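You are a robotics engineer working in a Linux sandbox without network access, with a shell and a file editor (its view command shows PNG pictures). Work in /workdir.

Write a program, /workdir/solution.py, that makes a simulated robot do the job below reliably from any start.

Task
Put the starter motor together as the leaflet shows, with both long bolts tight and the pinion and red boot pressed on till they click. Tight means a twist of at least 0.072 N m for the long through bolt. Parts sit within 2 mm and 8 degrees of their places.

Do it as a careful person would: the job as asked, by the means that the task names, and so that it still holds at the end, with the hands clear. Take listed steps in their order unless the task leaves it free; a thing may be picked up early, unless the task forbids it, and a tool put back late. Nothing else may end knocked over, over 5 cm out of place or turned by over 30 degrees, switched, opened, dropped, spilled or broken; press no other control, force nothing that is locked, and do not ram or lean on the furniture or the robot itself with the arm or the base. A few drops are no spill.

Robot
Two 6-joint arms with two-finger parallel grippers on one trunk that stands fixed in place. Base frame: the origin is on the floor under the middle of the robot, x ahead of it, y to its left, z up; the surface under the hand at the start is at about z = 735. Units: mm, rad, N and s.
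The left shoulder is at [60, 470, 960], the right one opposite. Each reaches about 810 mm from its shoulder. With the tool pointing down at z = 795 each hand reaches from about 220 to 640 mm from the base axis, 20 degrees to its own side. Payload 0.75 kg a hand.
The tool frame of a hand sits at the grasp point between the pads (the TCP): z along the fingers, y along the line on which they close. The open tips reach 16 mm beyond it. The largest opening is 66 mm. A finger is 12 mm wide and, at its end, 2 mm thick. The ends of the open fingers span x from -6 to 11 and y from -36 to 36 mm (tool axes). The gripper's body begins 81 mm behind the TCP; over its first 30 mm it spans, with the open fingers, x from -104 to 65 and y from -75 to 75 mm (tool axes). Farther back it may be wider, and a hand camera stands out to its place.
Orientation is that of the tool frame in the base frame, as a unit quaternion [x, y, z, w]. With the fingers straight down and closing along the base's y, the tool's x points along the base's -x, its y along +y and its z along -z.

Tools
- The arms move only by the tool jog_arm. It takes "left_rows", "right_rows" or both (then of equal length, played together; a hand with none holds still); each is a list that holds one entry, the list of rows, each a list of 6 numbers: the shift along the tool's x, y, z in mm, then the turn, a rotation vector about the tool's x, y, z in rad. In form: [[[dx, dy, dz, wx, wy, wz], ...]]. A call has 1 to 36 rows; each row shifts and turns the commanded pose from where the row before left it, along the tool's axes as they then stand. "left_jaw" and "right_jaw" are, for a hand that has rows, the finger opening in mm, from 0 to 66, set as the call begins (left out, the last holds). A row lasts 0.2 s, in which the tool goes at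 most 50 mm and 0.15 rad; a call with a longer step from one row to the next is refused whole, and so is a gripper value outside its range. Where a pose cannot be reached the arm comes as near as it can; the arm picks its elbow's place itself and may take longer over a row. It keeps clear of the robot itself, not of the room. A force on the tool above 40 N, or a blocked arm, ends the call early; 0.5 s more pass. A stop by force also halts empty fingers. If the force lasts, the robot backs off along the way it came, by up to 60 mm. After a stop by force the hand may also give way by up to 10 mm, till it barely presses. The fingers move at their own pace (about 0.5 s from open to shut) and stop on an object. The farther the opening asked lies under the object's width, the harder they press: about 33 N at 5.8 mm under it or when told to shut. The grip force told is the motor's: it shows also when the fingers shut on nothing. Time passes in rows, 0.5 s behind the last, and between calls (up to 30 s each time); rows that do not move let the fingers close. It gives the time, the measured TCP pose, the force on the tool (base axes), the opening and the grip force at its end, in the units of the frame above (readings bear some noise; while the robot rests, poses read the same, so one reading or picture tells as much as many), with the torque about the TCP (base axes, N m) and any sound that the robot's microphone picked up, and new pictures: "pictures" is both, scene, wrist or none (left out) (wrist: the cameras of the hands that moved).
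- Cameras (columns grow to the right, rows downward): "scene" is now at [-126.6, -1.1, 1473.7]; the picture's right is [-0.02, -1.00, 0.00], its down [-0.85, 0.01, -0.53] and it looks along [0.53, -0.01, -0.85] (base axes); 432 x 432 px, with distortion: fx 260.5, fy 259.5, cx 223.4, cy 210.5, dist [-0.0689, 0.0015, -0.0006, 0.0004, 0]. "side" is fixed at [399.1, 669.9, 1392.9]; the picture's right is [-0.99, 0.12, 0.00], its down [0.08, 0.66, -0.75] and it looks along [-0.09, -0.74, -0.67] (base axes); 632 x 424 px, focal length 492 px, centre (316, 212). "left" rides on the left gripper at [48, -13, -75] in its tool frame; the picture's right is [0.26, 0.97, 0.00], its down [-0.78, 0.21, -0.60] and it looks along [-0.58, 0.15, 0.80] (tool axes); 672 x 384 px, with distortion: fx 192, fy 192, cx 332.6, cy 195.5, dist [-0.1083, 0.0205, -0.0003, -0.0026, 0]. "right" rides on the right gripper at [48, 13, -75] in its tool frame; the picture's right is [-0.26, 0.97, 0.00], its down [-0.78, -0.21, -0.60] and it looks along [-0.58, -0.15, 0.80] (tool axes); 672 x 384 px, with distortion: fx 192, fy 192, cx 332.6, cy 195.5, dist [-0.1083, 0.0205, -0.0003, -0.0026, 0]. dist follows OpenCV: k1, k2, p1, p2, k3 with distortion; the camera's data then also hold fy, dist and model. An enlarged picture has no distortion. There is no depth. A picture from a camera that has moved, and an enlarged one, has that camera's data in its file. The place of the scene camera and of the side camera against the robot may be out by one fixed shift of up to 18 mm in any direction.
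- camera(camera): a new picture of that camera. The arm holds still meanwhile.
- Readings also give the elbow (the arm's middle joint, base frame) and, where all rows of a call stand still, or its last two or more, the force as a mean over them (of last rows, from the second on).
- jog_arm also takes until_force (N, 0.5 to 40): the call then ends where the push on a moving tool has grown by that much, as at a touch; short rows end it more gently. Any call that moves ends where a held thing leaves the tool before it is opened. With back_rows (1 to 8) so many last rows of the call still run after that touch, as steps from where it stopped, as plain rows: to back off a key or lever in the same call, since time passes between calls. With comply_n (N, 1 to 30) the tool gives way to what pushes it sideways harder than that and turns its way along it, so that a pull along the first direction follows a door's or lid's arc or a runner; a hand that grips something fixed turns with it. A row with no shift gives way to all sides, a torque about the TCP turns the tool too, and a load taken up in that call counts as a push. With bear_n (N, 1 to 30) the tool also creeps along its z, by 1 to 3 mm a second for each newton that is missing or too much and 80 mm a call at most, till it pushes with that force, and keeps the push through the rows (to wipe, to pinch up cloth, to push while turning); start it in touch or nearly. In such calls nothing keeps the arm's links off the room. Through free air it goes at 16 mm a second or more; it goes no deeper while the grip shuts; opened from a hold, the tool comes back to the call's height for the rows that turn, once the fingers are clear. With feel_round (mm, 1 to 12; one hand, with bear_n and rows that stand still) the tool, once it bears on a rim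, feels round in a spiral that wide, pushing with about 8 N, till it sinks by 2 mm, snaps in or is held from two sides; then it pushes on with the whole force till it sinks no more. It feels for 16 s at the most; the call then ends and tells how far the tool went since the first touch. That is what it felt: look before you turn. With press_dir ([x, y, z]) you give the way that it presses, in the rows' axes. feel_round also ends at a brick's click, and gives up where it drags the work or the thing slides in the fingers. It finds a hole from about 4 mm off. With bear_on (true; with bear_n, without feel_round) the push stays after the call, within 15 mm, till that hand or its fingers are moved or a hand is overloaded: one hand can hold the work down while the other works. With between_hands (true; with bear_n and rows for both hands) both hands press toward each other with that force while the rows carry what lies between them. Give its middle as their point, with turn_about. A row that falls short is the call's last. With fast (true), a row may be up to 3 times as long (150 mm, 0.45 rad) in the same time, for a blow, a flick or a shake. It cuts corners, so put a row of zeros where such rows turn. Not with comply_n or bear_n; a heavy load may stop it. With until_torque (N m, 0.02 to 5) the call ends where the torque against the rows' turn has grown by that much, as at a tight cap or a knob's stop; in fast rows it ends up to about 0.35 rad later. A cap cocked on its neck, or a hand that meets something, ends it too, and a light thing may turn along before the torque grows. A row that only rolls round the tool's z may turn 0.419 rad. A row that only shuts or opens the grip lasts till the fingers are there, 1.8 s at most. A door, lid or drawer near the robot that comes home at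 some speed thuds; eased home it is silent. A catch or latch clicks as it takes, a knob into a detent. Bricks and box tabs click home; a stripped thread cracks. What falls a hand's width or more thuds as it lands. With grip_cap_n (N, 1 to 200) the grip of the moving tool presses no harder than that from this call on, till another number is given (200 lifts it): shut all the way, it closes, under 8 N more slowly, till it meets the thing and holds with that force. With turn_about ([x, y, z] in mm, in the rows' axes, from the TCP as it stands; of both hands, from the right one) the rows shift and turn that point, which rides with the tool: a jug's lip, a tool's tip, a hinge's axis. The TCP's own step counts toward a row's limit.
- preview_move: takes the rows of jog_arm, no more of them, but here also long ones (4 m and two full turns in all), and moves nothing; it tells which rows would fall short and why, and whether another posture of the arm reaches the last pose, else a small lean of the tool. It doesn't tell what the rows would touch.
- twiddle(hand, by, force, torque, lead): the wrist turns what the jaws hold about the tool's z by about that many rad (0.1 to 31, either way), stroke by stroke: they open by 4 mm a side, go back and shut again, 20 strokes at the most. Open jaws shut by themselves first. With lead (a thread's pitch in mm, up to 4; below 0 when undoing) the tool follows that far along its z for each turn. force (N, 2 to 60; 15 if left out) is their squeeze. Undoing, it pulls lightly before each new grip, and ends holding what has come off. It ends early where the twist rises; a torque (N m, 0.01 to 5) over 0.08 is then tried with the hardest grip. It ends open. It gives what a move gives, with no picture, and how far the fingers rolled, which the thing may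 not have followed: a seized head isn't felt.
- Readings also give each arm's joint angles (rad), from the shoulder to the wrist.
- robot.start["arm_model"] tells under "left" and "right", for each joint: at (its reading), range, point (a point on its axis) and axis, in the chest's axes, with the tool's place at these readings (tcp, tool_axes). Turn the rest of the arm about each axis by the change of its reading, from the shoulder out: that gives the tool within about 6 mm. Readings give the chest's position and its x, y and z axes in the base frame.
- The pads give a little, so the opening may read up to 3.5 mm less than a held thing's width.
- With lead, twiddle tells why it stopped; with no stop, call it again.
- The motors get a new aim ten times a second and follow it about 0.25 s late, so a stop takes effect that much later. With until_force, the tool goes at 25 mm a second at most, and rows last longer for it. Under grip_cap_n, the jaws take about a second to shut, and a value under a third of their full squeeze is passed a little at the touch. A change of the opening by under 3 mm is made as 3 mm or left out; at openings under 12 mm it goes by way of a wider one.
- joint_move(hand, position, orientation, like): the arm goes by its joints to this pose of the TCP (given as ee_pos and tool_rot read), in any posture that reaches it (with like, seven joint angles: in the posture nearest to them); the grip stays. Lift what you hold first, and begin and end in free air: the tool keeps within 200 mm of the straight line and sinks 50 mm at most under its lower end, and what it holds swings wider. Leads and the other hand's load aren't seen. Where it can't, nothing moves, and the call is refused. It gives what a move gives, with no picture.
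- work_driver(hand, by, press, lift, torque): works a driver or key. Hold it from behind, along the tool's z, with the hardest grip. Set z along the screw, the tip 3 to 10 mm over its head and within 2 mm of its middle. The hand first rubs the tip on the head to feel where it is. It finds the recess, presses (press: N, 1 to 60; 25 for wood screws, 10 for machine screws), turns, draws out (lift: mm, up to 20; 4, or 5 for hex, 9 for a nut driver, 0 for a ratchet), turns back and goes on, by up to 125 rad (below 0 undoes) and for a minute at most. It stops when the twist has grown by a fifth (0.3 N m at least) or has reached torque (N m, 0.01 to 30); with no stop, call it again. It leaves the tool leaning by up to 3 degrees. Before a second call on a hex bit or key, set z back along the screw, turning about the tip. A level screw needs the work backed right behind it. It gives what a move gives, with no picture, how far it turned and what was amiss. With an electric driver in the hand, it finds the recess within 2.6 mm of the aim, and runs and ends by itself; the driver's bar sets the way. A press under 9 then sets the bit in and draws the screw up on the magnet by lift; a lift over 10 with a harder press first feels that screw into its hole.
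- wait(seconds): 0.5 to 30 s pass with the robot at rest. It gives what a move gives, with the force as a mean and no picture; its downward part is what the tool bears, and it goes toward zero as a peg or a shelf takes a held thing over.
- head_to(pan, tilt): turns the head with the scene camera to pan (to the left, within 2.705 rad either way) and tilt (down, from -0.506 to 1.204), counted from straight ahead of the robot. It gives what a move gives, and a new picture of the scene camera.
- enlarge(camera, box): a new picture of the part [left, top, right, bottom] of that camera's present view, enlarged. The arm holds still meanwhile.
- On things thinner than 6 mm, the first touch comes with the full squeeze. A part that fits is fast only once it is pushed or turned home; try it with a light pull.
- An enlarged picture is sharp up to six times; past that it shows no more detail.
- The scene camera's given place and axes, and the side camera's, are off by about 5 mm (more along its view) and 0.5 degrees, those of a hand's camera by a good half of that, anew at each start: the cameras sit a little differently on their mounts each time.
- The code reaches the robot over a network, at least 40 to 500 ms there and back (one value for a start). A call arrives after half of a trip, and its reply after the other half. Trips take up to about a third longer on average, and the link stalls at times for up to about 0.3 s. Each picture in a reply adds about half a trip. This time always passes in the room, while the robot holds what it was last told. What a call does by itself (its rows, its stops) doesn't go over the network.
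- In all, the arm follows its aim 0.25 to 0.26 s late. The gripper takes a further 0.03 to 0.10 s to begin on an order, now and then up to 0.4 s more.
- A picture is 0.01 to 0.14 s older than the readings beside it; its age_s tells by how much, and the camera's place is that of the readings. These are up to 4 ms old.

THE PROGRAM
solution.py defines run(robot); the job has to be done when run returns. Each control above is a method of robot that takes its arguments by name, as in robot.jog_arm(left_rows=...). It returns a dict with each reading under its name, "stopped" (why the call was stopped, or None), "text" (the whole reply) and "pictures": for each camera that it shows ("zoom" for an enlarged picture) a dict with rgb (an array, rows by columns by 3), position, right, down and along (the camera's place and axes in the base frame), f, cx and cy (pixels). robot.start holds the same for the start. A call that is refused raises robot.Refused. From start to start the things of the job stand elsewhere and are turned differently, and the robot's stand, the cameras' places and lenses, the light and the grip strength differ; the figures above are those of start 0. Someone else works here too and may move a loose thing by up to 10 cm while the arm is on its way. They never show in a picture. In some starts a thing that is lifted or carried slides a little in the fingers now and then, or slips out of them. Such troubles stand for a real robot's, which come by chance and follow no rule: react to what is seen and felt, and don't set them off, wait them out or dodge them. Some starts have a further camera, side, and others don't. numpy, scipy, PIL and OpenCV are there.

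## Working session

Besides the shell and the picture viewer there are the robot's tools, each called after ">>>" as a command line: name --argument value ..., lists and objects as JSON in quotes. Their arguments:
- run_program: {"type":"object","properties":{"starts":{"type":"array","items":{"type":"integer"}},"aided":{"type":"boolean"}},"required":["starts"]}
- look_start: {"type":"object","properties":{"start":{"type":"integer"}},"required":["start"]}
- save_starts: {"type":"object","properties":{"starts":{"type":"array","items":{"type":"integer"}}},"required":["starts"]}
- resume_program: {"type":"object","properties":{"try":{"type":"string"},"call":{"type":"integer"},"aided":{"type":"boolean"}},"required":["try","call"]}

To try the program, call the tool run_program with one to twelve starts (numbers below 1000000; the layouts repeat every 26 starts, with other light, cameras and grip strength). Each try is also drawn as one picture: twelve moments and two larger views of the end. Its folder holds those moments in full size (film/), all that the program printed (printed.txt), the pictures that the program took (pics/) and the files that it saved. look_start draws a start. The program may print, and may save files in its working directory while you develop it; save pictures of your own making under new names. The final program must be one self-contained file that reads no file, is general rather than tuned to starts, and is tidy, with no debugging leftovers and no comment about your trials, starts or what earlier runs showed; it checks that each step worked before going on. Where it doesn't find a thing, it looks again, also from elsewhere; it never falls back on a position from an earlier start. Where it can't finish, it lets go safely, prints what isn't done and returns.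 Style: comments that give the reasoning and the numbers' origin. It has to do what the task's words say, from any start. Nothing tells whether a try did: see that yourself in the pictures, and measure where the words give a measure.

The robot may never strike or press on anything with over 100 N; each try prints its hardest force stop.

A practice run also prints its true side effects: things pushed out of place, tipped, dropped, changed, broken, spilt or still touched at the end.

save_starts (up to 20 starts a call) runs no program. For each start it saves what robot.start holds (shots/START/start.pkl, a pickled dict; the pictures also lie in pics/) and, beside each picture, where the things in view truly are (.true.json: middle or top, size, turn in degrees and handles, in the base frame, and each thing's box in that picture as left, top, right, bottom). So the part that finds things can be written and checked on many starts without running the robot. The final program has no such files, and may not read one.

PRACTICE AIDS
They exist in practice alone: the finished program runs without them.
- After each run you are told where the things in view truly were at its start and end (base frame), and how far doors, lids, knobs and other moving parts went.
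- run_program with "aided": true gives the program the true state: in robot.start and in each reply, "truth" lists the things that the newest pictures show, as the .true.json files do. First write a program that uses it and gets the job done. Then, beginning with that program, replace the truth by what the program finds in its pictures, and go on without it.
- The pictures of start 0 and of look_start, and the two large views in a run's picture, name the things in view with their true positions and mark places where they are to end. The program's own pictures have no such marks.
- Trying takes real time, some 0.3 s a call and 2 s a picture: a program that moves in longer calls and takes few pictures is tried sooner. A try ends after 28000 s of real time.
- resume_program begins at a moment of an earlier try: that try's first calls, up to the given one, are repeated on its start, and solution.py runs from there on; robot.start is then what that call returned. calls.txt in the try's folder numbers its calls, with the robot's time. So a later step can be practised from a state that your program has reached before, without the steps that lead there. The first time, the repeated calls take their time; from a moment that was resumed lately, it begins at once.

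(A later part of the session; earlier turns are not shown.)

```bash
cd /workdir && cat src/j_plan.py && cat src/f_parts.py
```

```text
# ---------------------------------------------------------------------------
# Choosing a grasp that suits both where a part lies and where it has to go
# ---------------------------------------------------------------------------

class Grasp(NamedTuple):
    T: np.ndarray  # the tool in the part's frame
    point: np.ndarray  # between the fingertips, in the part's frame
    width: float
    lean: float  # of the fingers from the part's axis, in degrees

    @property
    def opening(self):
        """Leaves each finger 5 mm of room."""
        return min(self.width + 10, 66)


class Plan(NamedTuple):
    cost: float
    arm: Arm
    grasp: Grasp
    target: np.ndarray  # the part's pose where it is put down


@functools.lru_cache(maxsize=None)
def grasps(kind):
    """The fingers lean only about the line on which they close, so that their faces stay flat on the part."""
    found = []
    for point, width, direction in kind.grips:
        turns = np.arange(0, 360, 15) * DEG if direction is None else direction + np.array([0, math.pi])
        for lean in (0, 6, 12, 18, 24, 30, 36, 42, 45, 48, 51, 54, 57, 66, 78, 90, 102, 114, 129, 135):
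            for side, turn in itertools.product((-1, 1) if lean else (1,), turns):
                axes = rot(Z * (turn - 90 * DEG)) @ hand_axes(0, side * lean * DEG)
                # A leaning fingertip has one corner low: it goes that much higher, and a little past the middle.
                tip = point + Z * math.sin(2 * min(lean, 90) * DEG) + axes[:, 2] * [1, 1, 0] * min(3.0, 0.12 * width)
                T = pose(tip, axes) @ pose((-TIP_MIDDLE, 0, -TIP))
                if min(hull.distance(apply(inv(T), kind.cloud)).min() for hull in PALM) > 5:
                    found.append(Grasp(T, np.array(point, float), width, lean))
    return found


def look_alikes(kind, T):
    """The poses that count as T."""
    count = kind.fold if kind.fold in (1, 2) else 24
    return [T @ spin(2 * math.pi * k / count) for k in range(count)]


def nearest_alike(kind, T, wanted):
    """Of the poses that count as T, the one that is turned most nearly as `wanted`."""
    turn = heading(inv(T) @ wanted)
    return T @ spin(turn - wrap(turn, 2 * math.pi / kind.fold) if kind.fold in (1, 2) else turn)


def approach(T):
    """The way nearest to straight up on which a part stays between the fingers of a tool at T."""
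    return unit(Z - T[:3, 1] * T[2, 1])


def leeway(room, T, opening, cloud):
    """The room that the hand has on its way down to T, beyond the least it needs: the
    fingertips are placed to about 1 mm, and the palm swings a good deal more."""
    least = FAR
    for height in (0, 14, 35):
        P = pose(approach(T) * height) @ T
        least = min(least, room.clearance(P, fingers(opening), cloud) - 0.8, room.clearance(P, PALM, cloud) - 5)
        if least < 0:
            break
    return least


def plan_move(room, arms, part, source, targets, rise=0.0, most_lean=180):
    """The easiest way to take a part from source to one of the targets, coming down from `rise`
    above it; None if no one grasp will do."""
    choices = [g for g in grasps(part.kind) if g.lean <= most_lean]
    in_part, cloud = np.array([g.T for g in choices]), room.cloud([part])
    picks, places = source @ in_part, np.array(targets)[:, None] @ in_part
    # The more a hand leans, the less of the part its fingers cover.
    leaning = sum((np.arccos(np.clip(-T[..., 2, 2], -1, 1)) / (28 * DEG)) ** 2 for T in (picks, places))
    costs = np.array([arm.strain(picks) + arm.strain(up(30) @ picks) + 1.5 * arm.strain(places)
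                      + 0.5 * arm.strain(up(rise) @ places) + leaning for arm in arms])
    clouds = [cloud[np.linalg.norm((cloud - T[:3, 3])[:, :2], axis=1) < 230] for T in (source, targets[0])]
    known, best = {}, None

    def room_at(T, opening, cloud):
        key = (T.round(1) + 0).tobytes(), opening
        if key not in known:
            known[key] = leeway(room, T, opening, cloud)
        return known[key]

    for index in np.argsort(costs, axis=None):
        a, t, g = np.unravel_index(index, costs.shape)
        cost, grasp = costs[a, t, g], choices[g]
        if not np.isfinite(cost) or (best and cost > best.cost):
            break
        least = room_at(picks[g], grasp.opening, clouds[0])
        if least >= 0:
            spare = least, room_at(places[t, g], min(grasp.width + RELEASE, 66), clouds[1])
            cost += sum(max(0, 3 - s) / 2 for s in spare)
            if spare[1] >= 0 and (best is None or cost < best.cost):
                best = Plan(cost, arms[a], grasp, targets[t])
    return best


RELEASE = 5.0  # by how much the fingers open to let go


def free_spots(room, part, near):
    """Places on the board with nothing within 60 mm, the nearest first."""
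    grid = apply(room.board, [(x, y, 0) for x in range(-100, 121, 20) for y in range(-260, 261, 20)])
    cloud = room.cloud([part])[::7, :2]
    space = np.array([np.linalg.norm(cloud - p[:2], axis=1).min() for p in grid]) - part.kind.radius
    cost = np.linalg.norm(grid - near, axis=1) / 100 + np.maximum(60 - space, 0) / 8
    return grid[np.argsort(cost)]


def plan_detour(room, arms, part, targets, rise, most_lean):
    """Where no one grasp will do: a first move to a free spot, from which a second one will."""
    kind, best = part.kind, None
    upside_down = part.T[2, 2] < -0.5
    ways = [[R @ spin(k * 90 * DEG) for k in range(4)] for R in rest_poses(kind)[::3] if abs(R[2, 2]) < 0.5]
    # A long thing is not stood on its end; one that is upside down is first laid on its side.
    if not upside_down and kind.height < 2.2 * kind.radius:
        ways += [look_alikes(kind, R) for R in standing_poses(kind)[::2]]
    spots = []
    for spot in free_spots(room, part, (part.centre + targets[0][:3, 3]) / 2):
        if all(np.linalg.norm(spot - other) > 70 for other in spots):
            spots.append(spot)
            for turns in ways:
                poses = [pose(spot - Z * apply(R, kind.outline - kind.middle)[:, 2].min()) @ R @ pose(-kind.middle) for R in turns]
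                first = plan_move(room, arms, part, part.T, poses)
                second = first and plan_move(room, arms, part, first.target, targets, rise, most_lean)
                if first and (second or upside_down):
                    cost = first.cost + (second.cost if second else 100)
                    best = min(best or first._replace(cost=np.inf), first._replace(cost=cost), key=lambda plan: plan.cost)
            if (best and len(spots) > 1) or len(spots) == 5:
                break
    return best


# ---------------------------------------------------------------------------
# The parts, measured on enlarged pictures. Each model stands on z = 0 the way
# up that it goes into the motor, whose axis is the bracket's z.
# ---------------------------------------------------------------------------

class Kind:
    """solids: the shape. paints: its colours, the most telling first. grips: (point between the
    fingertips, width, direction in which the fingers close or None for any). fold: how many
    turns about z look alike (0: any)."""

    def __init__(self, name, solids, paints, grips=(), fold=0):
        self.name, self.solids, self.paints, self.grips, self.fold = name, solids, paints, grips, fold
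        self.cloud = surface(solids)
        self.height = self.cloud[:, 2].max()
        self.radius = np.hypot(self.cloud[:, 0], self.cloud[:, 1]).max()
        self.middle = Z * self.height / 2
        self.outline = self.cloud[ConvexHull(self.cloud).vertices]
        self.size = max(self.radius, self.height / 2)
        self.topples = self.height > self.radius


def standing_poses(kind):
    return [spin(yaw * DEG) for yaw in (np.arange(0, 360 / kind.fold, 14) if kind.fold else [0])]


def rest_poses(kind):
    """The turns in which a kind can rest on a flat top."""
    poses = standing_poses(kind)
    if kind.topples:
        if kind is not HOUSING:  # which is alike at both ends
            poses += [pose(axes=rot(X * math.pi)) @ R for R in poses]
        poses += [spin(yaw * DEG) @ pose(axes=rot(Y * 90 * DEG)) @ spin(roll * DEG)
                  for yaw in range(0, 360, 18 if kind.size < 30 else 9) for roll in ((0, 90) if kind.fold == 2 else (0,))]
    return poses


def turned(outline, angle):
    return np.array(outline) @ rot(Z * angle)[:2, :2].T


def only_lines(hull, wanted):
    hull.lines, hull.creases = [line for line in hull.lines if wanted(line)], []
    return hull


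# Colours against the board's wood, which takes out the light: log of red over green,
# of green over blue, and of brightness; then how far hue and brightness vary with shading.
WOOD, BENCH = (0, 0, -0.1, 0.08, 0.45), (-0.34, -0.43, -0.4, 0.08, 0.45)
PAPER, SILVER, STEEL = (-0.16, -0.27, 0.45, 0.08, 0.25), (-0.16, -0.27, 0.1, 0.06, 0.5), (-0.16, -0.27, -0.5, 0.07, 0.6)
BLACK, BROWN, COPPER = (-0.1, -0.2, -1.3, 0.2, 0.35), (0.2, -0.08, -0.3, 0.07, 0.4), (0.45, 0.1, -0.2, 0.15, 0.5)
RED, ORANGE = (0.75, -0.22, -0.4, 0.2, 0.5), (0.6, -0.03, -0.3, 0.17, 0.5)
BRASS, DARK_BRASS = (0.03, 0.36, -0.1, 0.12, 0.4), (0.3, 0.8, -0.8, 0.25, 0.6)

EAR = 34.0  # from the motor's axis to each bolt, along the bracket's y
STUD = -40.0  # the terminal stud, along the bracket's x
BOX = 14.7  # the middle of each brush box, along the holder's y

BRACKET = Kind("end bracket", [
    Lathe([(4.4, 0, 0), (30, 0, 0), (30, 10.1), (25.1, 10.1, 0), (25.1, 16.6), (24.2, 17.4), (23.05, 17.4),
           (23.05, 6.8, 0), (13.7, 6.8, 0), (13.7, 12), (11.85, 12), (11.3, 11.3), (11.3, 7.5, 0), (4.95, 7.5),
           (4.4, 6.8)]),
    Lathe([(0, 6.8, 0), (6.95, 6.8), (6.95, 10.1), (3, 10.1, 0), (3, 21.5, 0), (2, 22.5), (0, 22.5, 0)], (STUD, 0)),
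    only_lines(prism([(25, -17.9), (44.1, -30), (52, -27.9), (52, 27.9), (44.1, 30), (25, 17.9)], 0, 6.45),
               lambda line: line[:, 0].max() > 26 and line[:, 2].max() > 1),
    box(-48, -26, -8, 8, 0, 6.8, False),
    *(Lathe([(2.4, 0, 0), (6.83, 0, 0), (6.83, 10.5), (4.25, 10.5), (2.4, 8.7)], (0, y)) for y in (-EAR, EAR)),
    *(Lathe([(0, 6.8, 0), (1.97, 6.8, 0), (1.97, 17.2, 0), (1.13, 18.5), (0, 18.5, 0)], (x, 0)) for x in (-18, 18)),
    *(circle(3.27, 6.45, (44.1, y)) for y in (-20, 20))],
    [SILVER], fold=1)

BEARING = Kind("bearing", [
    Lathe([(3.97, 0, 0), (10.91, 0), (10.91, 5.95), (10.41, 6.95), (9.27, 6.95), (6.04, 6.95), (4.66, 6.95), (3.97, 6.2)])],
    [RED, SILVER], [((0, 0, 4.1), 22, None)])

HOLDER = Kind("brush holder", [
    Lathe([(11.43, 0), (22.32, 0), (22.32, 2.17), (11.43, 2.17)]),
    *(circle(2.37, 2.17, (x, 0)) for x in (-18, 18)),
    # Each box has a back, a sill, two sides and two lips.
    *(box(-6.37, 6.37, s * y0, s * y1, z0, z1) for s in (-1, 1)
      for y0, y1, z0, z1 in ((20.07, 21.21, 2.17, 9.06), (9.58, 12.09, 2, 2.22))),
    *(box(k * x0, k * 7.6, s * y0, s * y1, 2.17, 9.06) for s in (-1, 1) for k in (-1, 1)
      for x0, y0, y1 in ((6.37, 9.3, 20.53), (5.23, 8.53, 9.3)))],
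    [DARK_BRASS, BROWN],
    [((0, 0, 5.5), 42.4, 90 * DEG), ((0, BOX, 5.5), 15.2, 0), ((0, -BOX, 5.5), 15.2, 0)], fold=2)

BRUSH = Kind("brush", [
    Hull([(x * (5.97 - chamfer), y * (4.88 - chamfer), z) for x in (-1, 1) for y in (-1, 1)
          for chamfer, z in ((1.15, 0), (0, 1.85), (0, 12.2))]),
    Lathe([(0, 12.2, 0), (1.59, 12.2, 0), (1.59, 12.84), (0, 12.84, 0)])],
    [BLACK, STEEL], [((0, 0, 8), 12, 0), ((0, 0, 8), 9.8, 90 * DEG)], fold=2)

ARMATURE = Kind("armature", [
    Lathe([(0, 0, 0), (3, 0, 0), (3.82, 0.85), (3.82, 13.5, 0), (8.15, 14.9), (8.15, 25, 0), (15.1, 27.4, 0),
           (15.1, 30, 0), (17.37, 30), (17.37, 54.5), (15.1, 54.5, 0), (15.1, 57.9), (6, 60.7), (6, 64.2),
           (3.82, 64.2, 0), (3.82, 87.5), (3.05, 87.5, 0), (3.05, 98.6, 0), (2, 99.8), (0, 99.8, 0)])],
    [COPPER, STEEL], [((0, 0, 41), 35, None)])

RING = Kind("seal ring", [
    Lathe([(26.3, 0, 0), (27.9, 0, 0), (28.59, 0.8), (28.59, 2.1), (27.9, 2.9, 0), (26.3, 2.9, 0), (25.6, 2.1),
           (25.6, 0.8)])],
    [ORANGE], [((0, 0, -0.3), 57.2, None)])

HOUSING = Kind("housing", [
    Lathe([(25.56, 0, 0), (27.15, 0), (27.15, 56), (25.56, 56), (25.56, 42.4, 0), (20.12, 42.4), (18.77, 40.9, 0),
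           (18.77, 15.1, 0), (20.12, 13.6, 0), (25.56, 13.6, 0)])],
    [BLACK], [((0, 0, 40), 54.3, None)])

SHIM = Kind("shim", [Lathe([(4.36, 0, 0), (8.99, 0, 0), (8.99, 1.6), (4.36, 1.6)])],
            [BRASS], [((0, 0, -0.8), 18, None)])

COVER = Kind("nose cover", [
    Lathe([(4.22, 0, 0), (24.1, 0, 0), (24.1, 4.72, 0), (28.44, 4.72), (28.44, 9.25), (12.26, 9.25, 0), (12.26, 21.4),
           (11.66, 22.1), (4.92, 22.1), (4.22, 21.4)]),
    *(Lathe([(2.61, 4.22, 0), (6.91, 4.22), (6.91, 9.9), (3.07, 9.9), (2.61, 9.45)], (0, y)) for y in (-34.15, 34.15))],
    [SILVER], [((0, 0, 12.5), 24.5, None)], fold=2)

BOLT = Kind("through bolt", [
    Lathe([(0, 0, 0), (1.9, 0, 0), (2.54, 0.6), (2.54, 69.8, 0), (4.47, 69.8), (4.47, 72.84), (3.63, 74), (2.86, 74),
           (0, 71, 0)])],
    [SILVER], [((0, 0, 69), 8.9, None)])

PINION = Kind("pinion", [
    Lathe([(3.24, 0, 0), (8.83, 0, 0), (8.83, 10.17, 0), (5.77, 10.17), (5.77, 13.22), (3.94, 13.22), (3.24, 12.6)]),
    *(only_lines(prism(turned([(8.62, -1.99), (10.92, -1.29), (10.92, 1.29), (8.62, 1.99)], k * 40 * DEG), 0, 10.17),
                 lambda line: np.hypot(line[:, 0], line[:, 1]).max() > 10) for k in range(9))],
    [STEEL], [((0, 0, 4), 21.5, None)], fold=9)

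BOOT = Kind("boot", [
    Lathe([(0, 12, 0), (3.36, 12, 0), (3.36, 0.97), (4.51, 0), (7.48, 0), (7.48, 12.72), (6.65, 15, 0), (5.2, 16.8, 0),
           (3.26, 18), (0, 18, 0)])],
    [RED], [((0, 0, 7), 15, None)])

# The parts board, with its top at z = 0: the bolts' block, the armature's stand and the ring's rails.
BOARD_SIZE = 145, 300  # half its depth and width
BOARD = box(-BOARD_SIZE[0], BOARD_SIZE[0], -BOARD_SIZE[1], BOARD_SIZE[1], -10, 0)
FIXTURES = [box(89, 111, -266, -194, 0, 50), box(86, 118, 104, 136, 0, 16),
            box(-58, -2, 239, 243, 0, 8), box(-58, -2, 267, 271, 0, 8)]
BOARD_THICKNESS = 10.0
# Where the board's rails and holes can hold a part's foot.
RESTS = {BEARING: [(-30, 100, 8)], HOLDER: [(-30, 175, 8)], RING: [(-30, 255, 8)], SHIM: [(-30, -95, 8)],
         ARMATURE: [(102, 120, 4)], BOLT: [(100, -205, 0), (100, -255, 0)]}
# The leaflet is an A3 sheet that leans back by 25 degrees; the middle of its foot is the origin.
LEAFLET = Hull([(x, y, z) for x, z in ((-1, 0), (193, 0), (115, 270)) for y in (-215, 215)], False)
```

```bash
cd /workdir && cat src/a_geom.py src/d_hand.py src/e_arm.py
```

```text
import functools
import itertools
import math
from typing import NamedTuple

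import cv2
import numpy as np
from scipy.optimize import least_squares
from scipy.spatial import ConvexHull
from scipy.spatial.transform import Rotation

# ---------------------------------------------------------------------------
# Poses: 4 x 4 matrices, lengths in mm
# ---------------------------------------------------------------------------

X, Y, Z = np.eye(3)
DEG = math.pi / 180


def unit(v):
    v = np.asarray(v, float)
    return v / (np.linalg.norm(v, axis=-1, keepdims=True) + 1e-12)


def rot(vector):
    return cv2.Rodrigues(np.asarray(vector, float))[0]


def rotvec(matrix):
    return Rotation.from_matrix(matrix).as_rotvec()


def pose(position=(0, 0, 0), axes=np.eye(3)):
    T = np.eye(4)
    T[:3, :3] = axes
    T[:3, 3] = position
    return T


def inv(T):
    return pose(-T[:3, :3].T @ T[:3, 3], T[:3, :3].T)


def apply(T, points):
    return np.asarray(points, float) @ T[:3, :3].T + T[:3, 3]


def spin(angle):
    return pose(axes=rot(Z * angle))


def up(height):
    return pose(Z * height)


def nudge(T, step):
    """T shifted by step[:3] and turned about its own origin by step[3:]."""
    return pose(T[:3, 3] + step[:3], rot(step[3:]) @ T[:3, :3])


def gap(A, B):
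    """The step that takes A to B."""
    return np.r_[B[:3, 3] - A[:3, 3], rotvec(B[:3, :3] @ A[:3, :3].T)]


def angle_between(a, b):
    return math.atan2(np.linalg.norm(np.cross(a, b)), np.dot(a, b))


def align(a, b):
    """The least rotation that takes direction a to direction b."""
    axis = np.cross(a, b)
    if np.linalg.norm(axis) < 1e-9:
        axis = np.cross(a, X if abs(a[0]) < 0.9 else Y)
    return rot(unit(axis) * angle_between(a, b))


def wrap(angle, period=2 * math.pi):
    return (angle + period / 2) % period - period / 2


def heading(T):
    return math.atan2(T[1, 0], T[0, 0])


# ---------------------------------------------------------------------------
# The hand's shape in the tool frame, measured on pictures of it
# ---------------------------------------------------------------------------

TIP = 16.0  # the fingertips' z
TIP_MIDDLE = 3.5  # the x of the middle of their 10 mm edge
# Cross sections of a finger: z, x from and to, y from and to (outward from the tip's inner face).
FINGER_SECTIONS = [(TIP, -1.5, 8.5, -0.12, 1.65), (-4, -8.5, 12.43, 1.84, 10.54), (-26, -17, 17.5, 3.9, 20),
                   (-33, -20, 22, 4.6, 23), (-45, -26, 30, 5.5, 27), (-56, -23, 24, 4, 27), (-78, -21, 21, 3, 26)]
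PALM = [box(-25, 23, -77, 77, -110, -77, False),  # the rail that the fingers run on
        box(20, 69, -26, 26, -102, -67, False),  # the camera
        box(-108, -20, -28, 28, -155, -81, False),  # an empty camera mount
        box(-38, 38, -42, 42, -240, -105, False)]  # motors and wrist


@functools.lru_cache(maxsize=64)
def finger_pair(opening):
    solids = []
    for side in (-1, 1):
        for first, last in ((0, 1), (1, 2), (2, 6)):
            corners = [(x, side * (opening / 2 + y), z) for z, x0, x1, y0, y1 in FINGER_SECTIONS[first:last + 1]
                       for x in (x1, x0) for y in (y0, y1)]
            solids.append(Hull(corners, False))
            if first == 0:
                # The edges near the tip that the hand's camera sees.
                solids[-1].lines = [solids[-1].corners[[a, b]] for a, b in ((0, 2), (0, 1), (2, 6), (1, 5), (0, 4))]
    return solids


def fingers(opening):
    return finger_pair(round(opening, 1))


def hand_axes(yaw, tilt, roll=0.0):
    """Tool axes with the fingers down and the camera looking along yaw; tilt
    leans the fingers toward yaw, roll leans them sideways."""
    return rot(Z * yaw) @ rot(-Y * tilt) @ rot(X * roll) @ np.diag([-1.0, 1.0, -1.0])


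# ---------------------------------------------------------------------------
# One arm: its kinematics, their errors, and moves that allow for joint friction
# ---------------------------------------------------------------------------

MOVING_JOINTS = [0, 1, 3, 4, 5, 6]  # the model's third joint is rigid
WAIST, SHOULDER, ELBOW, FOREARM, PITCH, ROLL = range(6)
UPPER_ARM, LOWER_ARM, HAND_LENGTH = 306.0, 300.0, 200.0  # from the arm model
STRETCH = 597.0  # shoulder to wrist: the elbow is then still bent by 20 degrees
# How far the true arm may differ from the read one: offset, sag and play of the six joints (rad;
# the makers speak of 2 to 6 degrees), a shift of the whole arm (mm), and the hand's seat (mm, rad).
ERROR_SPREAD = np.r_[0.02, 0.015, 0.015, 0.04, 0.03, 0.06, [0.01] * 6, [0.004] * 6, [15] * 3, [1] * 3, [0.005] * 3]
STIFFNESS = np.array([43, 265, 227, 10, 37, 10]) * 1e3  # of the joints, N mm per rad


class Trouble(Exception):
    """A step did not go as it should."""


class Arm:
    """Joint angles q are always as the motors read them. The true hand lies
    where `true_pose` puts it, once `errors` has been calibrated."""

    def __init__(self, robot, side):
        self.robot, self.side = robot, side
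        model = robot.start["arm_model"][side]
        chest = pose(robot.start["chest position"], np.array(robot.start["chest axes"]).T)
        self.rest = np.array(model["at"])[MOVING_JOINTS]
        self.limits = np.array(model["range"])[MOVING_JOINTS]
        self.points = apply(chest, np.array(model["point"])[MOVING_JOINTS])
        self.axes = unit(np.array(model["axis"])[MOVING_JOINTS] @ chest[:3, :3].T)
        self.home = chest @ pose(model["tcp"], Rotation.from_matrix(np.array(model["tool_axes"]).T).as_matrix())
        self.errors = np.zeros(len(ERROR_SPREAD))
        self.drift, self.load = np.zeros(6), 0.0  # what `dead_band` has yet to learn; the load in N
        self.take(robot.start)
        self.aim, self.aim_known = self.read, False
        self.lens = robot.start["pictures"][side]
        self.mount = self.told_mount = inv(self.read) @ camera_pose(self.lens)

    # -- kinematics

    def forward(self, q, jacobian=False):
        R, t, axes, points = np.eye(3), np.zeros(3), [], []
        for axis, point, turn in zip(self.axes, self.points, q - self.rest):
            axes.append(R @ axis)
            points.append(R @ point + t)
            step = rot(axis * turn)
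            t, R = t + R @ (point - step @ point), R @ step
        T = pose(t, R) @ self.home
        if not jacobian:
            return T
        axes, arms = np.array(axes).T, (T[:3, 3] - np.array(points)).T
        return T, np.vstack([axes[[1, 2, 0]] * arms[[2, 0, 1]] - axes[[2, 0, 1]] * arms[[1, 2, 0]], axes])

    def inverse(self, T, q):
        """The angles near q at which the model gives T; None if it is out of reach."""
        scale = np.array([1, 1, 1, HAND_LENGTH, HAND_LENGTH, HAND_LENGTH])
        q = np.array(q, float)
        for _ in range(40):
            now, J = self.forward(q, True)
            miss, J = gap(now, T) * scale, J * scale[:, None]
            if np.abs(miss).max() < 0.01:
                return q
            step = np.linalg.solve(J.T @ J + np.eye(6), J.T @ miss)
            q += step * min(1, 0.3 / np.abs(step).max())
        return None

    def offsets(self, q, errors):
        """True minus read joint angles: a fixed part, and sag and play under the hand's weight."""
        T, J = self.forward(q, True)
        x, y = -0.5 * HAND_LENGTH * T[:2, 2]
        lever = J[2] + J[3] * y - J[4] * x
        return errors[:6] + errors[6:12] * lever / 400 + errors[12:18] * np.tanh(lever / 15)

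    def true_pose(self, q, errors=None):
        e = self.errors if errors is None else errors
        return pose(e[18:21]) @ self.forward(q + self.offsets(q, e)) @ pose(e[21:24], rot(e[24:27]))

    def solve(self, T, near=None):
        """The read angles that bring the true hand to T: next to `near`, or else with the elbow up."""
        e = self.errors
        T = pose(-e[18:21]) @ T @ inv(pose(e[21:24], rot(e[24:27])))
        if near is None:
            was, new = (wrist_of(P) - self.points[SHOULDER] for P in (self.home, T))
            swing = wrap(math.atan2(new[1], new[0]) - math.atan2(was[1], was[0]))
            near = np.array([self.rest[WAIST] + swing * self.axes[WAIST, 2], 0.6, 1.4, 0, 1.0, 0])
            near[ROLL] = heading(inv(self.forward(near)) @ T) * (self.axes[ROLL] @ self.home[:3, 2])
        true = self.inverse(T, near + self.offsets(near, e))
        if true is None:
            raise Trouble(f"the {self.side} arm cannot reach")
        return true - self.offsets(true - self.offsets(near, e), e)

    @property
    def shoulder(self):
        return self.points[SHOULDER] + self.errors[18:21]

    def strain(self, T):
        """For an array of tool poses: about 0 if easy, more near the arm's limits, inf beyond them."""
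        fingers_way, reach = T[..., :3, 2], wrist_of(T) - self.shoulder
        d = np.linalg.norm(reach, axis=-1)
        slope = np.arcsin(reach[..., 2] / d) - np.arccos(
            np.clip((d * d + LOWER_ARM ** 2 - UPPER_ARM ** 2) / (2 * d * LOWER_ARM), -1, 1))
        forearm = unit(reach * [1, 1, 0]) * np.cos(slope)[..., None] + Z * np.sin(slope)[..., None]
        hinge = unit(np.cross(forearm, fingers_way))
        pitch, roll, twist = (np.arccos(np.clip((a * b).sum(-1), -1, 1)) for a, b in (
            (forearm, fingers_way), (hinge, T[..., :3, 1]), (hinge, unit(np.cross(Z, reach)))))
        # The straighter the elbow, the less exactly the hand comes to rest.
        cost = (np.maximum(d - 520, 0) / 25) ** 2 + (np.maximum(np.abs(pitch - 1.1) - 0.5, 0) / 0.15) ** 2
        # The wrist locks up when straight, and the hand meets the forearm when bent far.
        able = (d < STRETCH) & (d > 260) & (pitch > 0.3) & (pitch < 1.8) & (roll < 2.75) & (twist < 1.5)
        return np.where(able, cost + (roll / 2) ** 4 + twist ** 2, np.inf)

    def within_reach(self, T):
        """T, drawn toward the shoulder as far as it has to be."""
        reach = wrist_of(T) - self.shoulder
        excess = np.linalg.norm(reach[:2]) - math.sqrt(max(STRETCH ** 2 - reach[2] ** 2, 0))
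        return pose(-unit(reach * [1, 1, 0]) * max(excess, 0)) @ T

    # -- readings and pictures

    def take(self, reply):
        def get(name):
            return np.array(reply[f"{self.side}_{name}"], float)

        self.reply = reply
        self.read = pose(get("ee_pos"), Rotation.from_quat(get("tool_rot")).as_matrix())
        # Angles and orientation are good to 0.7 mrad, the position to 0.05 mm: weigh them so.
        angles = get("joint angles")[MOVING_JOINTS]
        T, J = self.forward(angles, True)
        weight = np.repeat([7e-4 / 0.05, 1], 3) ** 2
        self.q = angles + np.linalg.solve(J.T * weight @ J + np.eye(6), J.T * weight @ gap(T, self.read))
        self.force, self.width = get("contact_force"), float(get("grip_width"))
        return reply

    @property
    def tool(self):
        return self.true_pose(self.q)

    def view_of(self, picture):
        q = self.inverse(camera_pose(picture) @ inv(self.told_mount), self.q)
        self.q = self.q if q is None else q
        view = View(picture, self.tool @ self.mount)
        view.q, view.tool, view.hand = self.q, self.tool, (fingers(self.width), self.tool)
        return view

    def look(self, points):
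        """A picture, enlarged to just hold these points."""
        frame = zoom_frame(View(self.lens, self.tool @ self.mount), points)
        return self.view_of(self.robot.enlarge(camera=self.side, box=frame)["pictures"]["zoom"])

    # -- moves

    def play(self, commands, jaw=None, **options):
        """Command these joint angles, one row each."""
        if jaw is not None:
            options[f"{self.side}_jaw"] = float(np.clip(jaw, 0, 66))
        rows = []
        for q in commands:
            start = self.aim
            whole = gap(start, self.forward(q))
            parts = max(1, math.ceil(np.linalg.norm(whole[:3]) / 49), math.ceil(np.linalg.norm(whole[3:]) / 0.148))
            for k in range(parts):
                step = inv(self.aim) @ nudge(start, whole * (k + 1) / parts)
                # The robot reads rows to 0.1 mm and 0.1 mrad; its aim is the sum of what it read.
                shift, turn = step[:3, 3].round(1), rotvec(step[:3, :3]).round(4)
                self.aim = self.aim @ pose(shift, rot(turn))
                rows.append([*shift.tolist(), *turn.tolist()])
        for first in range(0, len(rows), 36):
            self.take(self.robot.jog_arm(**{f"{self.side}_rows": [rows[first:first + 36]]}, **options))
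            if self.reply["stopped"] or "out of reach" in self.reply["text"]:
                self.lose_aim()
                raise Trouble(f"the {self.side} arm stopped: {self.reply['stopped'] or 'out of reach'}")

    def lose_aim(self):
        """The robot has set the aim itself, to about where the hand is."""
        self.aim, self.aim_known = self.read, False

    def find_aim(self):
        """Only joint_move sets the aim outright: send it to where the hand already is."""
        if not self.aim_known:
            aim = self.forward(self.q + self.dead_band(self.q)[0])
            place, turn = aim[:3, 3].round(1), Rotation.from_matrix(aim[:3, :3]).as_quat().round(4)
            self.take(self.robot.joint_move(hand=self.side, position=place.tolist(), orientation=turn.tolist()))
            self.aim, self.aim_known = pose(place, Rotation.from_quat(turn).as_matrix()), True

    def dead_band(self, q):
        """A joint stays put while its command lies within `friction` of its angle plus `sag`.
        The figures (mrad) come from moving each joint to and fro at several reaches."""
        T, J = self.forward(q, True)
        reach = np.linalg.norm((T[:3, 3] - 150 * T[:3, 2] - self.points[SHOULDER])[:2])
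        sag = np.array([0, 2.9 - 0.059 * reach, -4.7, 0, -1.3, 0]) + [0, 0, 0, 0.03, 0.035, 0] * J[2]
        friction = np.array([2.3, 7 + 0.0272 * reach, 6, 2.1, 4, 2.4])
        return sag / 1000 + self.drift + J[2] * self.load / STIFFNESS, friction / 1000

    def follow(self, angles, free=True, **options):
        """Take the joints through these angles, each command leading its joint by the
        friction. The last row takes the lead off again, or the joints would creep on."""
        start, last, way, commands = self.q, self.q, np.zeros(6), []
        for q in angles:
            moves = np.abs(q - last) > 6e-4
            way, last = np.where(moves, np.sign(q - last), way), np.where(moves, q, last)
            sag, friction = self.dead_band(q)
            commands.append(q + sag + way * friction)
        self.play(commands + commands[-1:] * 2 + [angles[-1] + sag], **options)
        if free:
            slid = np.abs(self.q - start) > 0.012
            self.drift = np.clip(self.drift + 0.15 * slid * np.clip(angles[-1] - self.q, -0.005, 0.005), -0.01, 0.01)

    def line(self, T, start=None, pace=12.0):
        """Joint angles along the straight way to T."""
        q = self.q if start is None else start
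        begin = self.true_pose(q)
        whole, angles = gap(begin, T), []
        for share in eased(max(np.linalg.norm(whole[:3]) / pace, np.linalg.norm(whole[3:]) / 0.08)):
            q = self.solve(nudge(begin, whole * share), q)
            angles.append(q)
        return angles

    def sweep(self, start, end):
        """Joint angles along the even turn of all joints from start to end."""
        way = np.linalg.norm(self.forward(end)[:3, 3] - self.forward(start)[:3, 3])
        return [start + (end - start) * share for share in eased(max(way / 32, np.abs(end - start).max() / 0.1))]

    def go(self, T, pace=12.0, **options):
        self.follow(self.line(T, pace=pace), **options)

    def set_jaw(self, opening, rows=3, **options):
        self.take(self.robot.jog_arm(**{f"{self.side}_rows": [[[0] * 6] * rows], f"{self.side}_jaw": opening}, **options))

    def settle(self, T, point, across=0.5, along=1.0, tries=4):
        """Bring a point of the hand to where it lies for the tool pose T. Each call lands
        about 0.45 mm off at random, so it may take a few."""
        for _ in range(tries):
            miss = apply(T, point) - apply(self.tool, point)
            if math.hypot(*miss[:2]) < across and abs(miss[2]) < along and np.abs(gap(self.tool, T)[3:]).max() < DEG:
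                return
            self.go(T)


def wrist_of(T):
    return T[..., :3, 3] - HAND_LENGTH * T[..., :3, 2]


def eased(steps):
    """Shares of a way of so many full steps, starting and ending gently."""
    if steps < 0.6:
        return np.ones(1)
    n = math.ceil(steps) + 2
    speed = np.minimum(np.minimum(np.arange(n) + 1, n - np.arange(n) - 0.4), 2.5)
    return np.cumsum(speed) / speed.sum()


def zoom_frame(view, points):
    """The box in the camera's whole field that holds the points, in the field's own shape."""
    pixels = view.project(points)
    size = np.array([view.width, view.height])
    low, high = np.clip(pixels.min(0), 0, size), np.clip(pixels.max(0), 0, size)
    half = size * np.clip(((high - low) / size).max(), 1 / 6, 1) / 2
    middle = np.clip((low + high) / 2, half, size - half)
    return [int(round(v)) for v in (*(middle - half), *(middle + half))]


CUBE_DIRECTIONS = unit([d for d in itertools.product((-1, 0, 1), repeat=3) if any(d)])


def ball(centre, radius):
    """Points that stand for a ball, to frame a picture with."""
    return np.asarray(centre) + radius * CUBE_DIRECTIONS
```

```bash
cd /workdir && cat src/c_view.py src/g_room.py
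```

```text
# ---------------------------------------------------------------------------
# Pictures, and fitting a model's edges to them
# ---------------------------------------------------------------------------

def camera_pose(picture):
    axes = np.c_[picture["right"], picture["down"], picture["along"]]
    return pose(picture["position"], Rotation.from_matrix(axes).as_matrix())


class View:
    """A picture and the pose T of the camera that took it."""

    def __init__(self, picture, T=None):
        self.rgb = picture["rgb"]
        self.height, self.width = self.rgb.shape[:2]
        self.f = np.array([picture["f"], picture.get("fy", picture["f"])], float)
        self.centre = np.array([picture["cx"], picture["cy"]], float)
        self.dist = picture.get("dist")
        self.T = camera_pose(picture) if T is None else T
        self._slopes = {}

    @property
    def eye(self):
        return self.T[:3, 3]

    @property
    def matrix(self):
        return np.array([[self.f[0], 0, self.centre[0]], [0, self.f[1], self.centre[1]], [0, 0, 1]])

    def reduced(self, factor):
        """The same view with fewer pixels."""
        rgb = cv2.resize(self.rgb, None, fx=factor, fy=factor, interpolation=cv2.INTER_AREA)
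        (f, fy), (cx, cy) = self.f * factor, (self.centre + 0.5) * factor - 0.5
        return View({"rgb": rgb, "f": f, "fy": fy, "cx": cx, "cy": cy, "dist": self.dist}, self.T)

    def project(self, points):
        local = (np.asarray(points, float) - self.eye) @ self.T[:3, :3]
        xy = local[..., :2] / np.maximum(local[..., 2:], 1e-3)
        if self.dist is not None:
            k1, k2, p1, p2, k3 = self.dist
            x, y = xy[..., 0], xy[..., 1]
            r2 = np.minimum(x * x + y * y, 6.0)
            g = 1 + r2 * (k1 + r2 * (k2 + r2 * k3))
            xy = np.stack([x * g + 2 * p1 * x * y + p2 * (r2 + 2 * x * x),
                           y * g + p1 * (r2 + 2 * y * y) + 2 * p2 * x * y], -1)
        return xy * self.f + self.centre

    def rays(self, pixels):
        xy = (np.asarray(pixels, float).reshape(-1, 2) - self.centre) / self.f
        if self.dist is not None:
            xy = cv2.undistortPoints(xy[:, None], np.eye(3), np.asarray(self.dist, float))[:, 0]
        return unit(np.c_[xy, np.ones(len(xy))] @ self.T[:3, :3].T)

    def at_height(self, pixels, z):
        rays = self.rays(pixels)
        return self.eye + rays * (z - self.eye[2]) / rays[:, 2:]

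    def mask(self, body, others=()):
        """The pixels that show this body."""
        solids, T = body
        corners = self.project(apply(T, np.vstack([solid.bounds for solid in solids])))
        low, high = (np.clip(c, 0, [self.width, self.height]).astype(int) for c in (corners.min(0), corners.max(0) + 1))
        pixels = np.stack(np.meshgrid(*map(np.arange, low, high)), -1).reshape(-1, 2)
        rays = self.rays(pixels)
        seen = pixels[depth_along([body], self.eye, rays) < depth_along(others, self.eye, rays)]
        mask = np.zeros((self.height, self.width), bool)
        mask[seen[:, 1], seen[:, 0]] = True
        return mask

    def shows(self, points, margin=0):
        u, v = np.moveaxis(self.project(points), -1, 0)
        ahead = (np.asarray(points, float) - self.eye) @ self.T[:3, 2] > 5
        return ahead & (u >= margin) & (v >= margin) & (u < self.width - 1 - margin) & (v < self.height - 1 - margin)

    def scale(self, point):
        """Pixels per mm at a point."""
        return self.f[0] / max((point - self.eye) @ self.T[:3, 2], 5.0)

    def slopes(self, blur):
        """The colour gradient as a tensor (xx, xy, yy). It is taken against the level midway between
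        an edge's two sides, so that neither its size nor its place depends on the light. Colour
        counts double, since shading and wood grain change brightness more than hue."""
        if blur not in self._slopes:
            image, window = cv2.GaussianBlur(self.rgb.astype(np.float32), (0, 0), blur), np.ones((int(8 * blur) + 1,) * 2)
            level = cv2.blur((cv2.dilate(image, window) + cv2.erode(image, window)) / 2 + 25, (3, 3))
            gx, gy = (cv2.Scharr(image, cv2.CV_32F, *d) * (blur / 32) / level for d in ((1, 0), (0, 1)))
            gx, gy = (2 * g - g.mean(2, keepdims=True) for g in (gx, gy))
            self._slopes[blur] = np.dstack([(gx * gx).mean(2), (gx * gy).mean(2), (gy * gy).mean(2)])
        return self._slopes[blur]

    def strength(self, pixels, normals, blur):
        """How much the picture changes across edges with these normals, less
        what it changes along them. pixels: (edges, trials, 2)."""
        pixels = pixels.astype(np.float32)
        t = cv2.remap(self.slopes(blur), pixels[..., 0], pixels[..., 1], cv2.INTER_LINEAR)
        nx, ny = normals[:, :1].astype(np.float32), normals[:, 1:].astype(np.float32)
        across = t[..., 0] * nx * nx + 2 * t[..., 1] * nx * ny + t[..., 2] * ny * ny
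        along = t[..., 0] + t[..., 2] - across
        return np.sqrt(np.maximum(across - 4 * along, 0))


# A step of some 7 % in brightness gives this strength; grain stays well under it.
EDGE_LEVEL = 0.025
# A model laid on the wrong thing finds about this share of its edges.
CHANCE = 0.2


def edge_pixels(view, T, points, tangents):
    world = apply(T, points)
    pixels = view.project(world)
    run = unit(view.project(world + 0.05 * tangents @ T[:3, :3].T) - pixels)
    return pixels, np.c_[-run[:, 1], run[:, 0]]


def saturate(strength):
    return strength ** 2 / (strength ** 2 + EDGE_LEVEL ** 2)


def nearest_edges(view, pixels, normals, reach, blur):
    """For each edge point: the offset along its normal to the likeliest edge
    in the picture within about `reach` pixels, and a weight for it."""
    offsets = np.arange(-math.ceil(2.5 * reach + 1), math.ceil(2.5 * reach + 1) + 0.1, 0.5)
    s = view.strength(pixels[:, None] + offsets[None, :, None] * normals[:, None], normals, blur)
    left, mid, right = s[:, :-2], s[:, 1:-1], s[:, 2:]
    peak = (mid > left) & (mid >= right)
    where = offsets[1:-1] + 0.25 * (left - right) / np.minimum(left - 2 * mid + right, -1e-9) * peak
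    weight = peak * saturate(mid) * np.exp(-0.5 * (where / reach) ** 2)
    total = weight.sum(1) + 1e-9
    return (weight * where).sum(1) / total, total / (total + 0.3)


def best_shift(view, pixels, normals, radius, step, blur):
    """The shift of the whole outline that lays it best on edges, and its score."""
    ticks = np.arange(-math.ceil(radius / step), math.ceil(radius / step) + 1) * step
    shifts = np.stack(np.meshgrid(ticks, ticks), -1).reshape(-1, 2)
    shifts = shifts[np.linalg.norm(shifts, axis=1) <= radius + step / 2][:32000]
    score = saturate(view.strength(pixels[:, None] + shifts[None], normals, blur)).mean(0)
    return shifts[score.argmax()], score.max()


def pixel_jacobian(view, world, normals, pivot):
    """How far each edge point moves along its normal for each part of a step."""
    base = view.project(world)
    gradient = np.stack([((view.project(world + 0.01 * d) - base) * normals).sum(1) for d in (X, Y, Z)], 1) / 0.01
    return np.hstack([gradient, np.cross(world - pivot, gradient)])


class Fit(NamedTuple):
    T: np.ndarray
    share: float  # of the model's visible edges, found in the picture
    length: float  # of those edges, in pixels
    covariance: np.ndarray

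    @property
    def evidence(self):
        """Edges found count for the pose, edges missed against it."""
        return (self.share - CHANCE) * self.length


def fit_edges(solids, T, views, spread, others=(), start=4.0, anchor=None):
    """Refine the pose T of a body on the edges in the views. spread: how far
    (3 mm, 3 rad, along the world's axes) the pose may lie from the anchor; start: how many pixels."""
    anchor = T if anchor is None else anchor
    prior = np.diag(1 / np.square(spread)) if np.ndim(spread) == 1 else np.linalg.inv(spread)
    reaches = [r for r in (12.0, 8.0, 5.5, 4.0, 2.8, 2.0, 1.4, 1.0) if r <= start] + [0.8]
    for stage, reach in enumerate(reaches):
        if stage % 3 == 0:
            edges = [visible_edges(solids, T, v, 3 / v.scale(T[:3, 3]), others) for v in views]
        for _ in range(2):
            H, g, found = prior.copy(), prior @ gap(T, anchor), np.zeros(0)
            for view, (points, tangents) in zip(views, edges):
                if len(points) < 8:
                    continue
                pixels, normals = edge_pixels(view, T, points, tangents)
                offset, weight = nearest_edges(view, pixels, normals, reach, 1.0 if reach < 3 else 2.0)
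                J = pixel_jacobian(view, apply(T, points), normals, T[:3, 3])
                # Neighbouring points err together, so each counts as if 1.5 px unsure.
                w = weight / max(1.5, reach) ** 2
                H += J.T @ (J * w[:, None])
                g += J.T @ (w * offset)
                found = np.r_[found, weight]
            T = nudge(T, np.linalg.solve(H, g))
    return Fit(T, found.sum() / max(len(found), 1), 3 * len(found), np.linalg.inv(H))


def slide_to_edges(solids, T, view, radius, others=()):
    """Move T across the line of sight, by up to radius mm, to where its edges fit best."""
    scale = view.scale(T[:3, 3])
    points, tangents = visible_edges(solids, T, view, 5 / scale, others)
    if len(points) < 8:
        return T, -np.inf
    every = max(1, len(points) // 250)
    pixels, normals = edge_pixels(view, T, points[::every], tangents[::every])
    step = max(1.5, radius * scale / 30)
    shift, score = best_shift(view, pixels, normals, radius * scale, step, 2.0 if step < 3 else 3.0)
    centre = apply(T, points.mean(0))
    old, new = view.rays([view.project(centre), view.project(centre) + shift])
    return nudge(T, np.r_[(new - old) * np.linalg.norm(centre - view.eye), 0, 0, 0]), (score - 1.5 * CHANCE) * len(points)


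def match(solids, guesses, view, doubt, spread, others, keep=2, start=8):
    """The best fit that comes of these guesses, each up to `doubt` mm off across the view."""
    slid = sorted((slide_to_edges(solids, T, view, doubt, others) for T in guesses), key=lambda s: -s[1])
    best = max((fit_edges(solids, T, [view], spread, others, start) for T, _ in slid[:keep]), key=lambda fit: fit.evidence)
    return fit_edges(solids, best.T, [view], spread, others, 2)


# ---------------------------------------------------------------------------
# What lies where, and ways for a hand that keep clear of it
# ---------------------------------------------------------------------------

BENCH_Z = 735.0  # the height given for the work surface; the arms are calibrated to it
BOARD_Z = BENCH_Z + BOARD_THICKNESS
PLATFORM = box(-400, 205, -700, 700, 700, 812, False)  # the robot's own base plate
FAR = 30.0  # clearances beyond this are not told apart


class Part:
    def __init__(self, kind):
        self.kind = kind
        self.T = None  # its pose, as last seen
        self.in_motor = None  # its pose in the bracket's frame, once it is fitted

    @property
    def body(self):
        return self.kind.solids, self.T

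    @property
    def centre(self):
        return apply(self.T, self.kind.middle)


class Room:
    def __init__(self):
        self.parts = []
        self.board = None
        self.walls = [PLATFORM]
        self.fixture_cloud = surface(FIXTURES, 3.5)
        self.clutter = np.zeros((0, 3))

    def cloud(self, without=()):
        """Points on everything that stands on the bench."""
        clouds = [apply(p.T, p.kind.cloud) for p in self.parts if p.T is not None and p not in without]
        if self.board is not None:
            clouds.append(apply(self.board, self.fixture_cloud))
        return np.vstack([self.clutter] + clouds)

    def bodies(self, without=(), near=None):
        """What can hide something near this point."""
        return [(FIXTURES, self.board)] + [p.body for p in self.parts if p.T is not None and p not in without
                                           and np.linalg.norm((p.centre - near)[:2]) < 90]

    def floor(self, points):
        """The height of board or bench under each point."""
        local = apply(inv(self.board), points) * [1, 1, 0] - Z
        return np.where(BOARD.distance(local.reshape(-1, 3)) < 0, BOARD_Z, BENCH_Z)

    def on_rest(self, kind, T):
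        foot = apply(inv(self.board), T[:3, 3])
        return T[2, 2] > 0.95 and any(np.abs(foot - rest).max() < 7 and abs(foot[2] - rest[2]) < 3.5
                                      for rest in RESTS.get(kind, ()))

    def lay(self, kind, R, view, pixel):
        """The pose, turned as R, of a thing that rests with its middle on this line of sight."""
        T = pose(view.at_height(pixel, BOARD_Z + kind.size / 2)[0]) @ R @ pose(-kind.middle)
        for _ in range(3):
            points = apply(T, kind.outline)
            middle = apply(T, kind.middle)
            T = pose(view.at_height(pixel, middle[2] - (points[:, 2] - self.floor(points)).min())[0] - middle) @ T
        return T

    def lies(self, kind, view, pixel):
        """All the ways in which a kind can rest on this line of sight."""
        turns = rest_poses(kind)
        x, y, _ = apply(inv(self.board), view.at_height(pixel, BOARD_Z + kind.size / 2)[0])
        # On the board's edge it may have tipped outward, onto the bench.
        for beyond, outward in ((abs(x) - BOARD_SIZE[0], X * np.sign(x)), (abs(y) - BOARD_SIZE[1], Y * np.sign(y))):
            if abs(beyond) < kind.radius + 8:
                hinge = np.cross(Z, self.board[:3, :3] @ outward)
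                turns += [pose(axes=rot(hinge * tilt * DEG)) @ R for tilt in (18, 38) for R in standing_poses(kind)]
        return [self.lay(kind, R, view, pixel) for R in turns]

    def headroom(self, points):
        """The least distance of the points from bench, board and walls."""
        least = min(points[:, 2].min() - BENCH_Z, *(wall.distance(points).min() for wall in self.walls))
        if self.board is not None:
            least = min(least, BOARD.distance(apply(inv(self.board), points)).min())
        return least

    def clearance(self, T, hulls, cloud):
        """The least distance of these solids, carried by the tool at T, from the room and the cloud."""
        least = min(FAR, self.headroom(apply(T, np.vstack([hull.corners for hull in hulls]))))
        local = apply(inv(T), cloud[np.abs(cloud[:, :2] - T[:2, 3]).max(1) < 220])
        for hull in hulls:
            close = local[local[:, 2] < hull.corners[:, 2].max() + least]
            close = close[((close > hull.corners.min(0) - least) & (close < hull.corners.max(0) + least)).all(1)]
            if len(close):
                least = min(least, hull.distance(close).min())
        return least

    def travel(self, arm, T, load=(), without=(), margin=12.0, **options):
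        """Go to T by the lowest way that keeps the margin: up, across and down."""
        arm.find_aim()
        hulls, cloud, start = fingers(arm.width) + PALM + list(load), self.cloud(without), arm.tool
        ends = [self.clearance(P, hulls, cloud) for P in (start, T)]

        def clear(angles, least):
            return all(self.clearance(arm.true_pose(q), hulls, cloud) >= least for q in angles)

        for rise in (0, 15, 30, 50, 75, 100, 130, 170, 220):
            level = min(start[2, 3], T[2, 3]) + rise
            high = [arm.within_reach(up(level - P[2, 3]) @ P) if level > P[2, 3] + 1 else P for P in (start, T)]
            rising = [] if high[0] is start else arm.line(high[0], pace=22)
            across = arm.sweep(rising[-1] if rising else arm.q, arm.solve(high[1]))
            between = [(a + b) / 2 for a, b in zip(across, across[1:])]
            if clear(across + between, min(margin, *(end + rise / 2 - 1 for end in ends))):
                sinking = [] if high[1] is T else arm.line(T, across[-1], pace=22)
                if clear(rising, min(ends[0], margin) - 2) and clear(sinking, min(ends[1], margin) - 2):
                    return arm.follow(rising + across + sinking, **options)
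        raise Trouble(f"no clear way for the {arm.side} arm")

    def viewpoints(self, arm, point, distance, yaws, tilts, roll=0.0, margin=20.0, without=()):
        """Tool poses that point the fingers at a place from this far off, the easiest first."""
        away = point - arm.shoulder
        poses = np.array([pose(point, hand_axes(math.atan2(away[1], away[0]) + yaw * DEG, tilt * DEG, roll * DEG))
                          @ pose((-12, 0, -TIP - distance)) for yaw in yaws for tilt in tilts])
        cost = arm.strain(poses) + [(yaw - yaws[0]) ** 2 / 900 + (tilt - tilts[0]) ** 2 / 100
                                    for yaw in yaws for tilt in tilts]
        cloud = self.cloud(without)
        for i in np.argsort(cost):
            if np.isfinite(cost[i]) and self.clearance(poses[i], fingers(66) + PALM, cloud) >= margin:
                yield cost[i], poses[i]

    def park(self, arm):
        """Off to its own side, out of the other arm's way and the head camera's sight."""
        place = arm.points[SHOULDER] + [260, 40 * np.sign(arm.shoulder[1]), 0]
        if np.linalg.norm(arm.tool[:3, 3] - place) > 40:
            self.travel(arm, pose(place, hand_axes(-0.3 * np.sign(arm.shoulder[1]), 0)), margin=25, jaw=66)
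```

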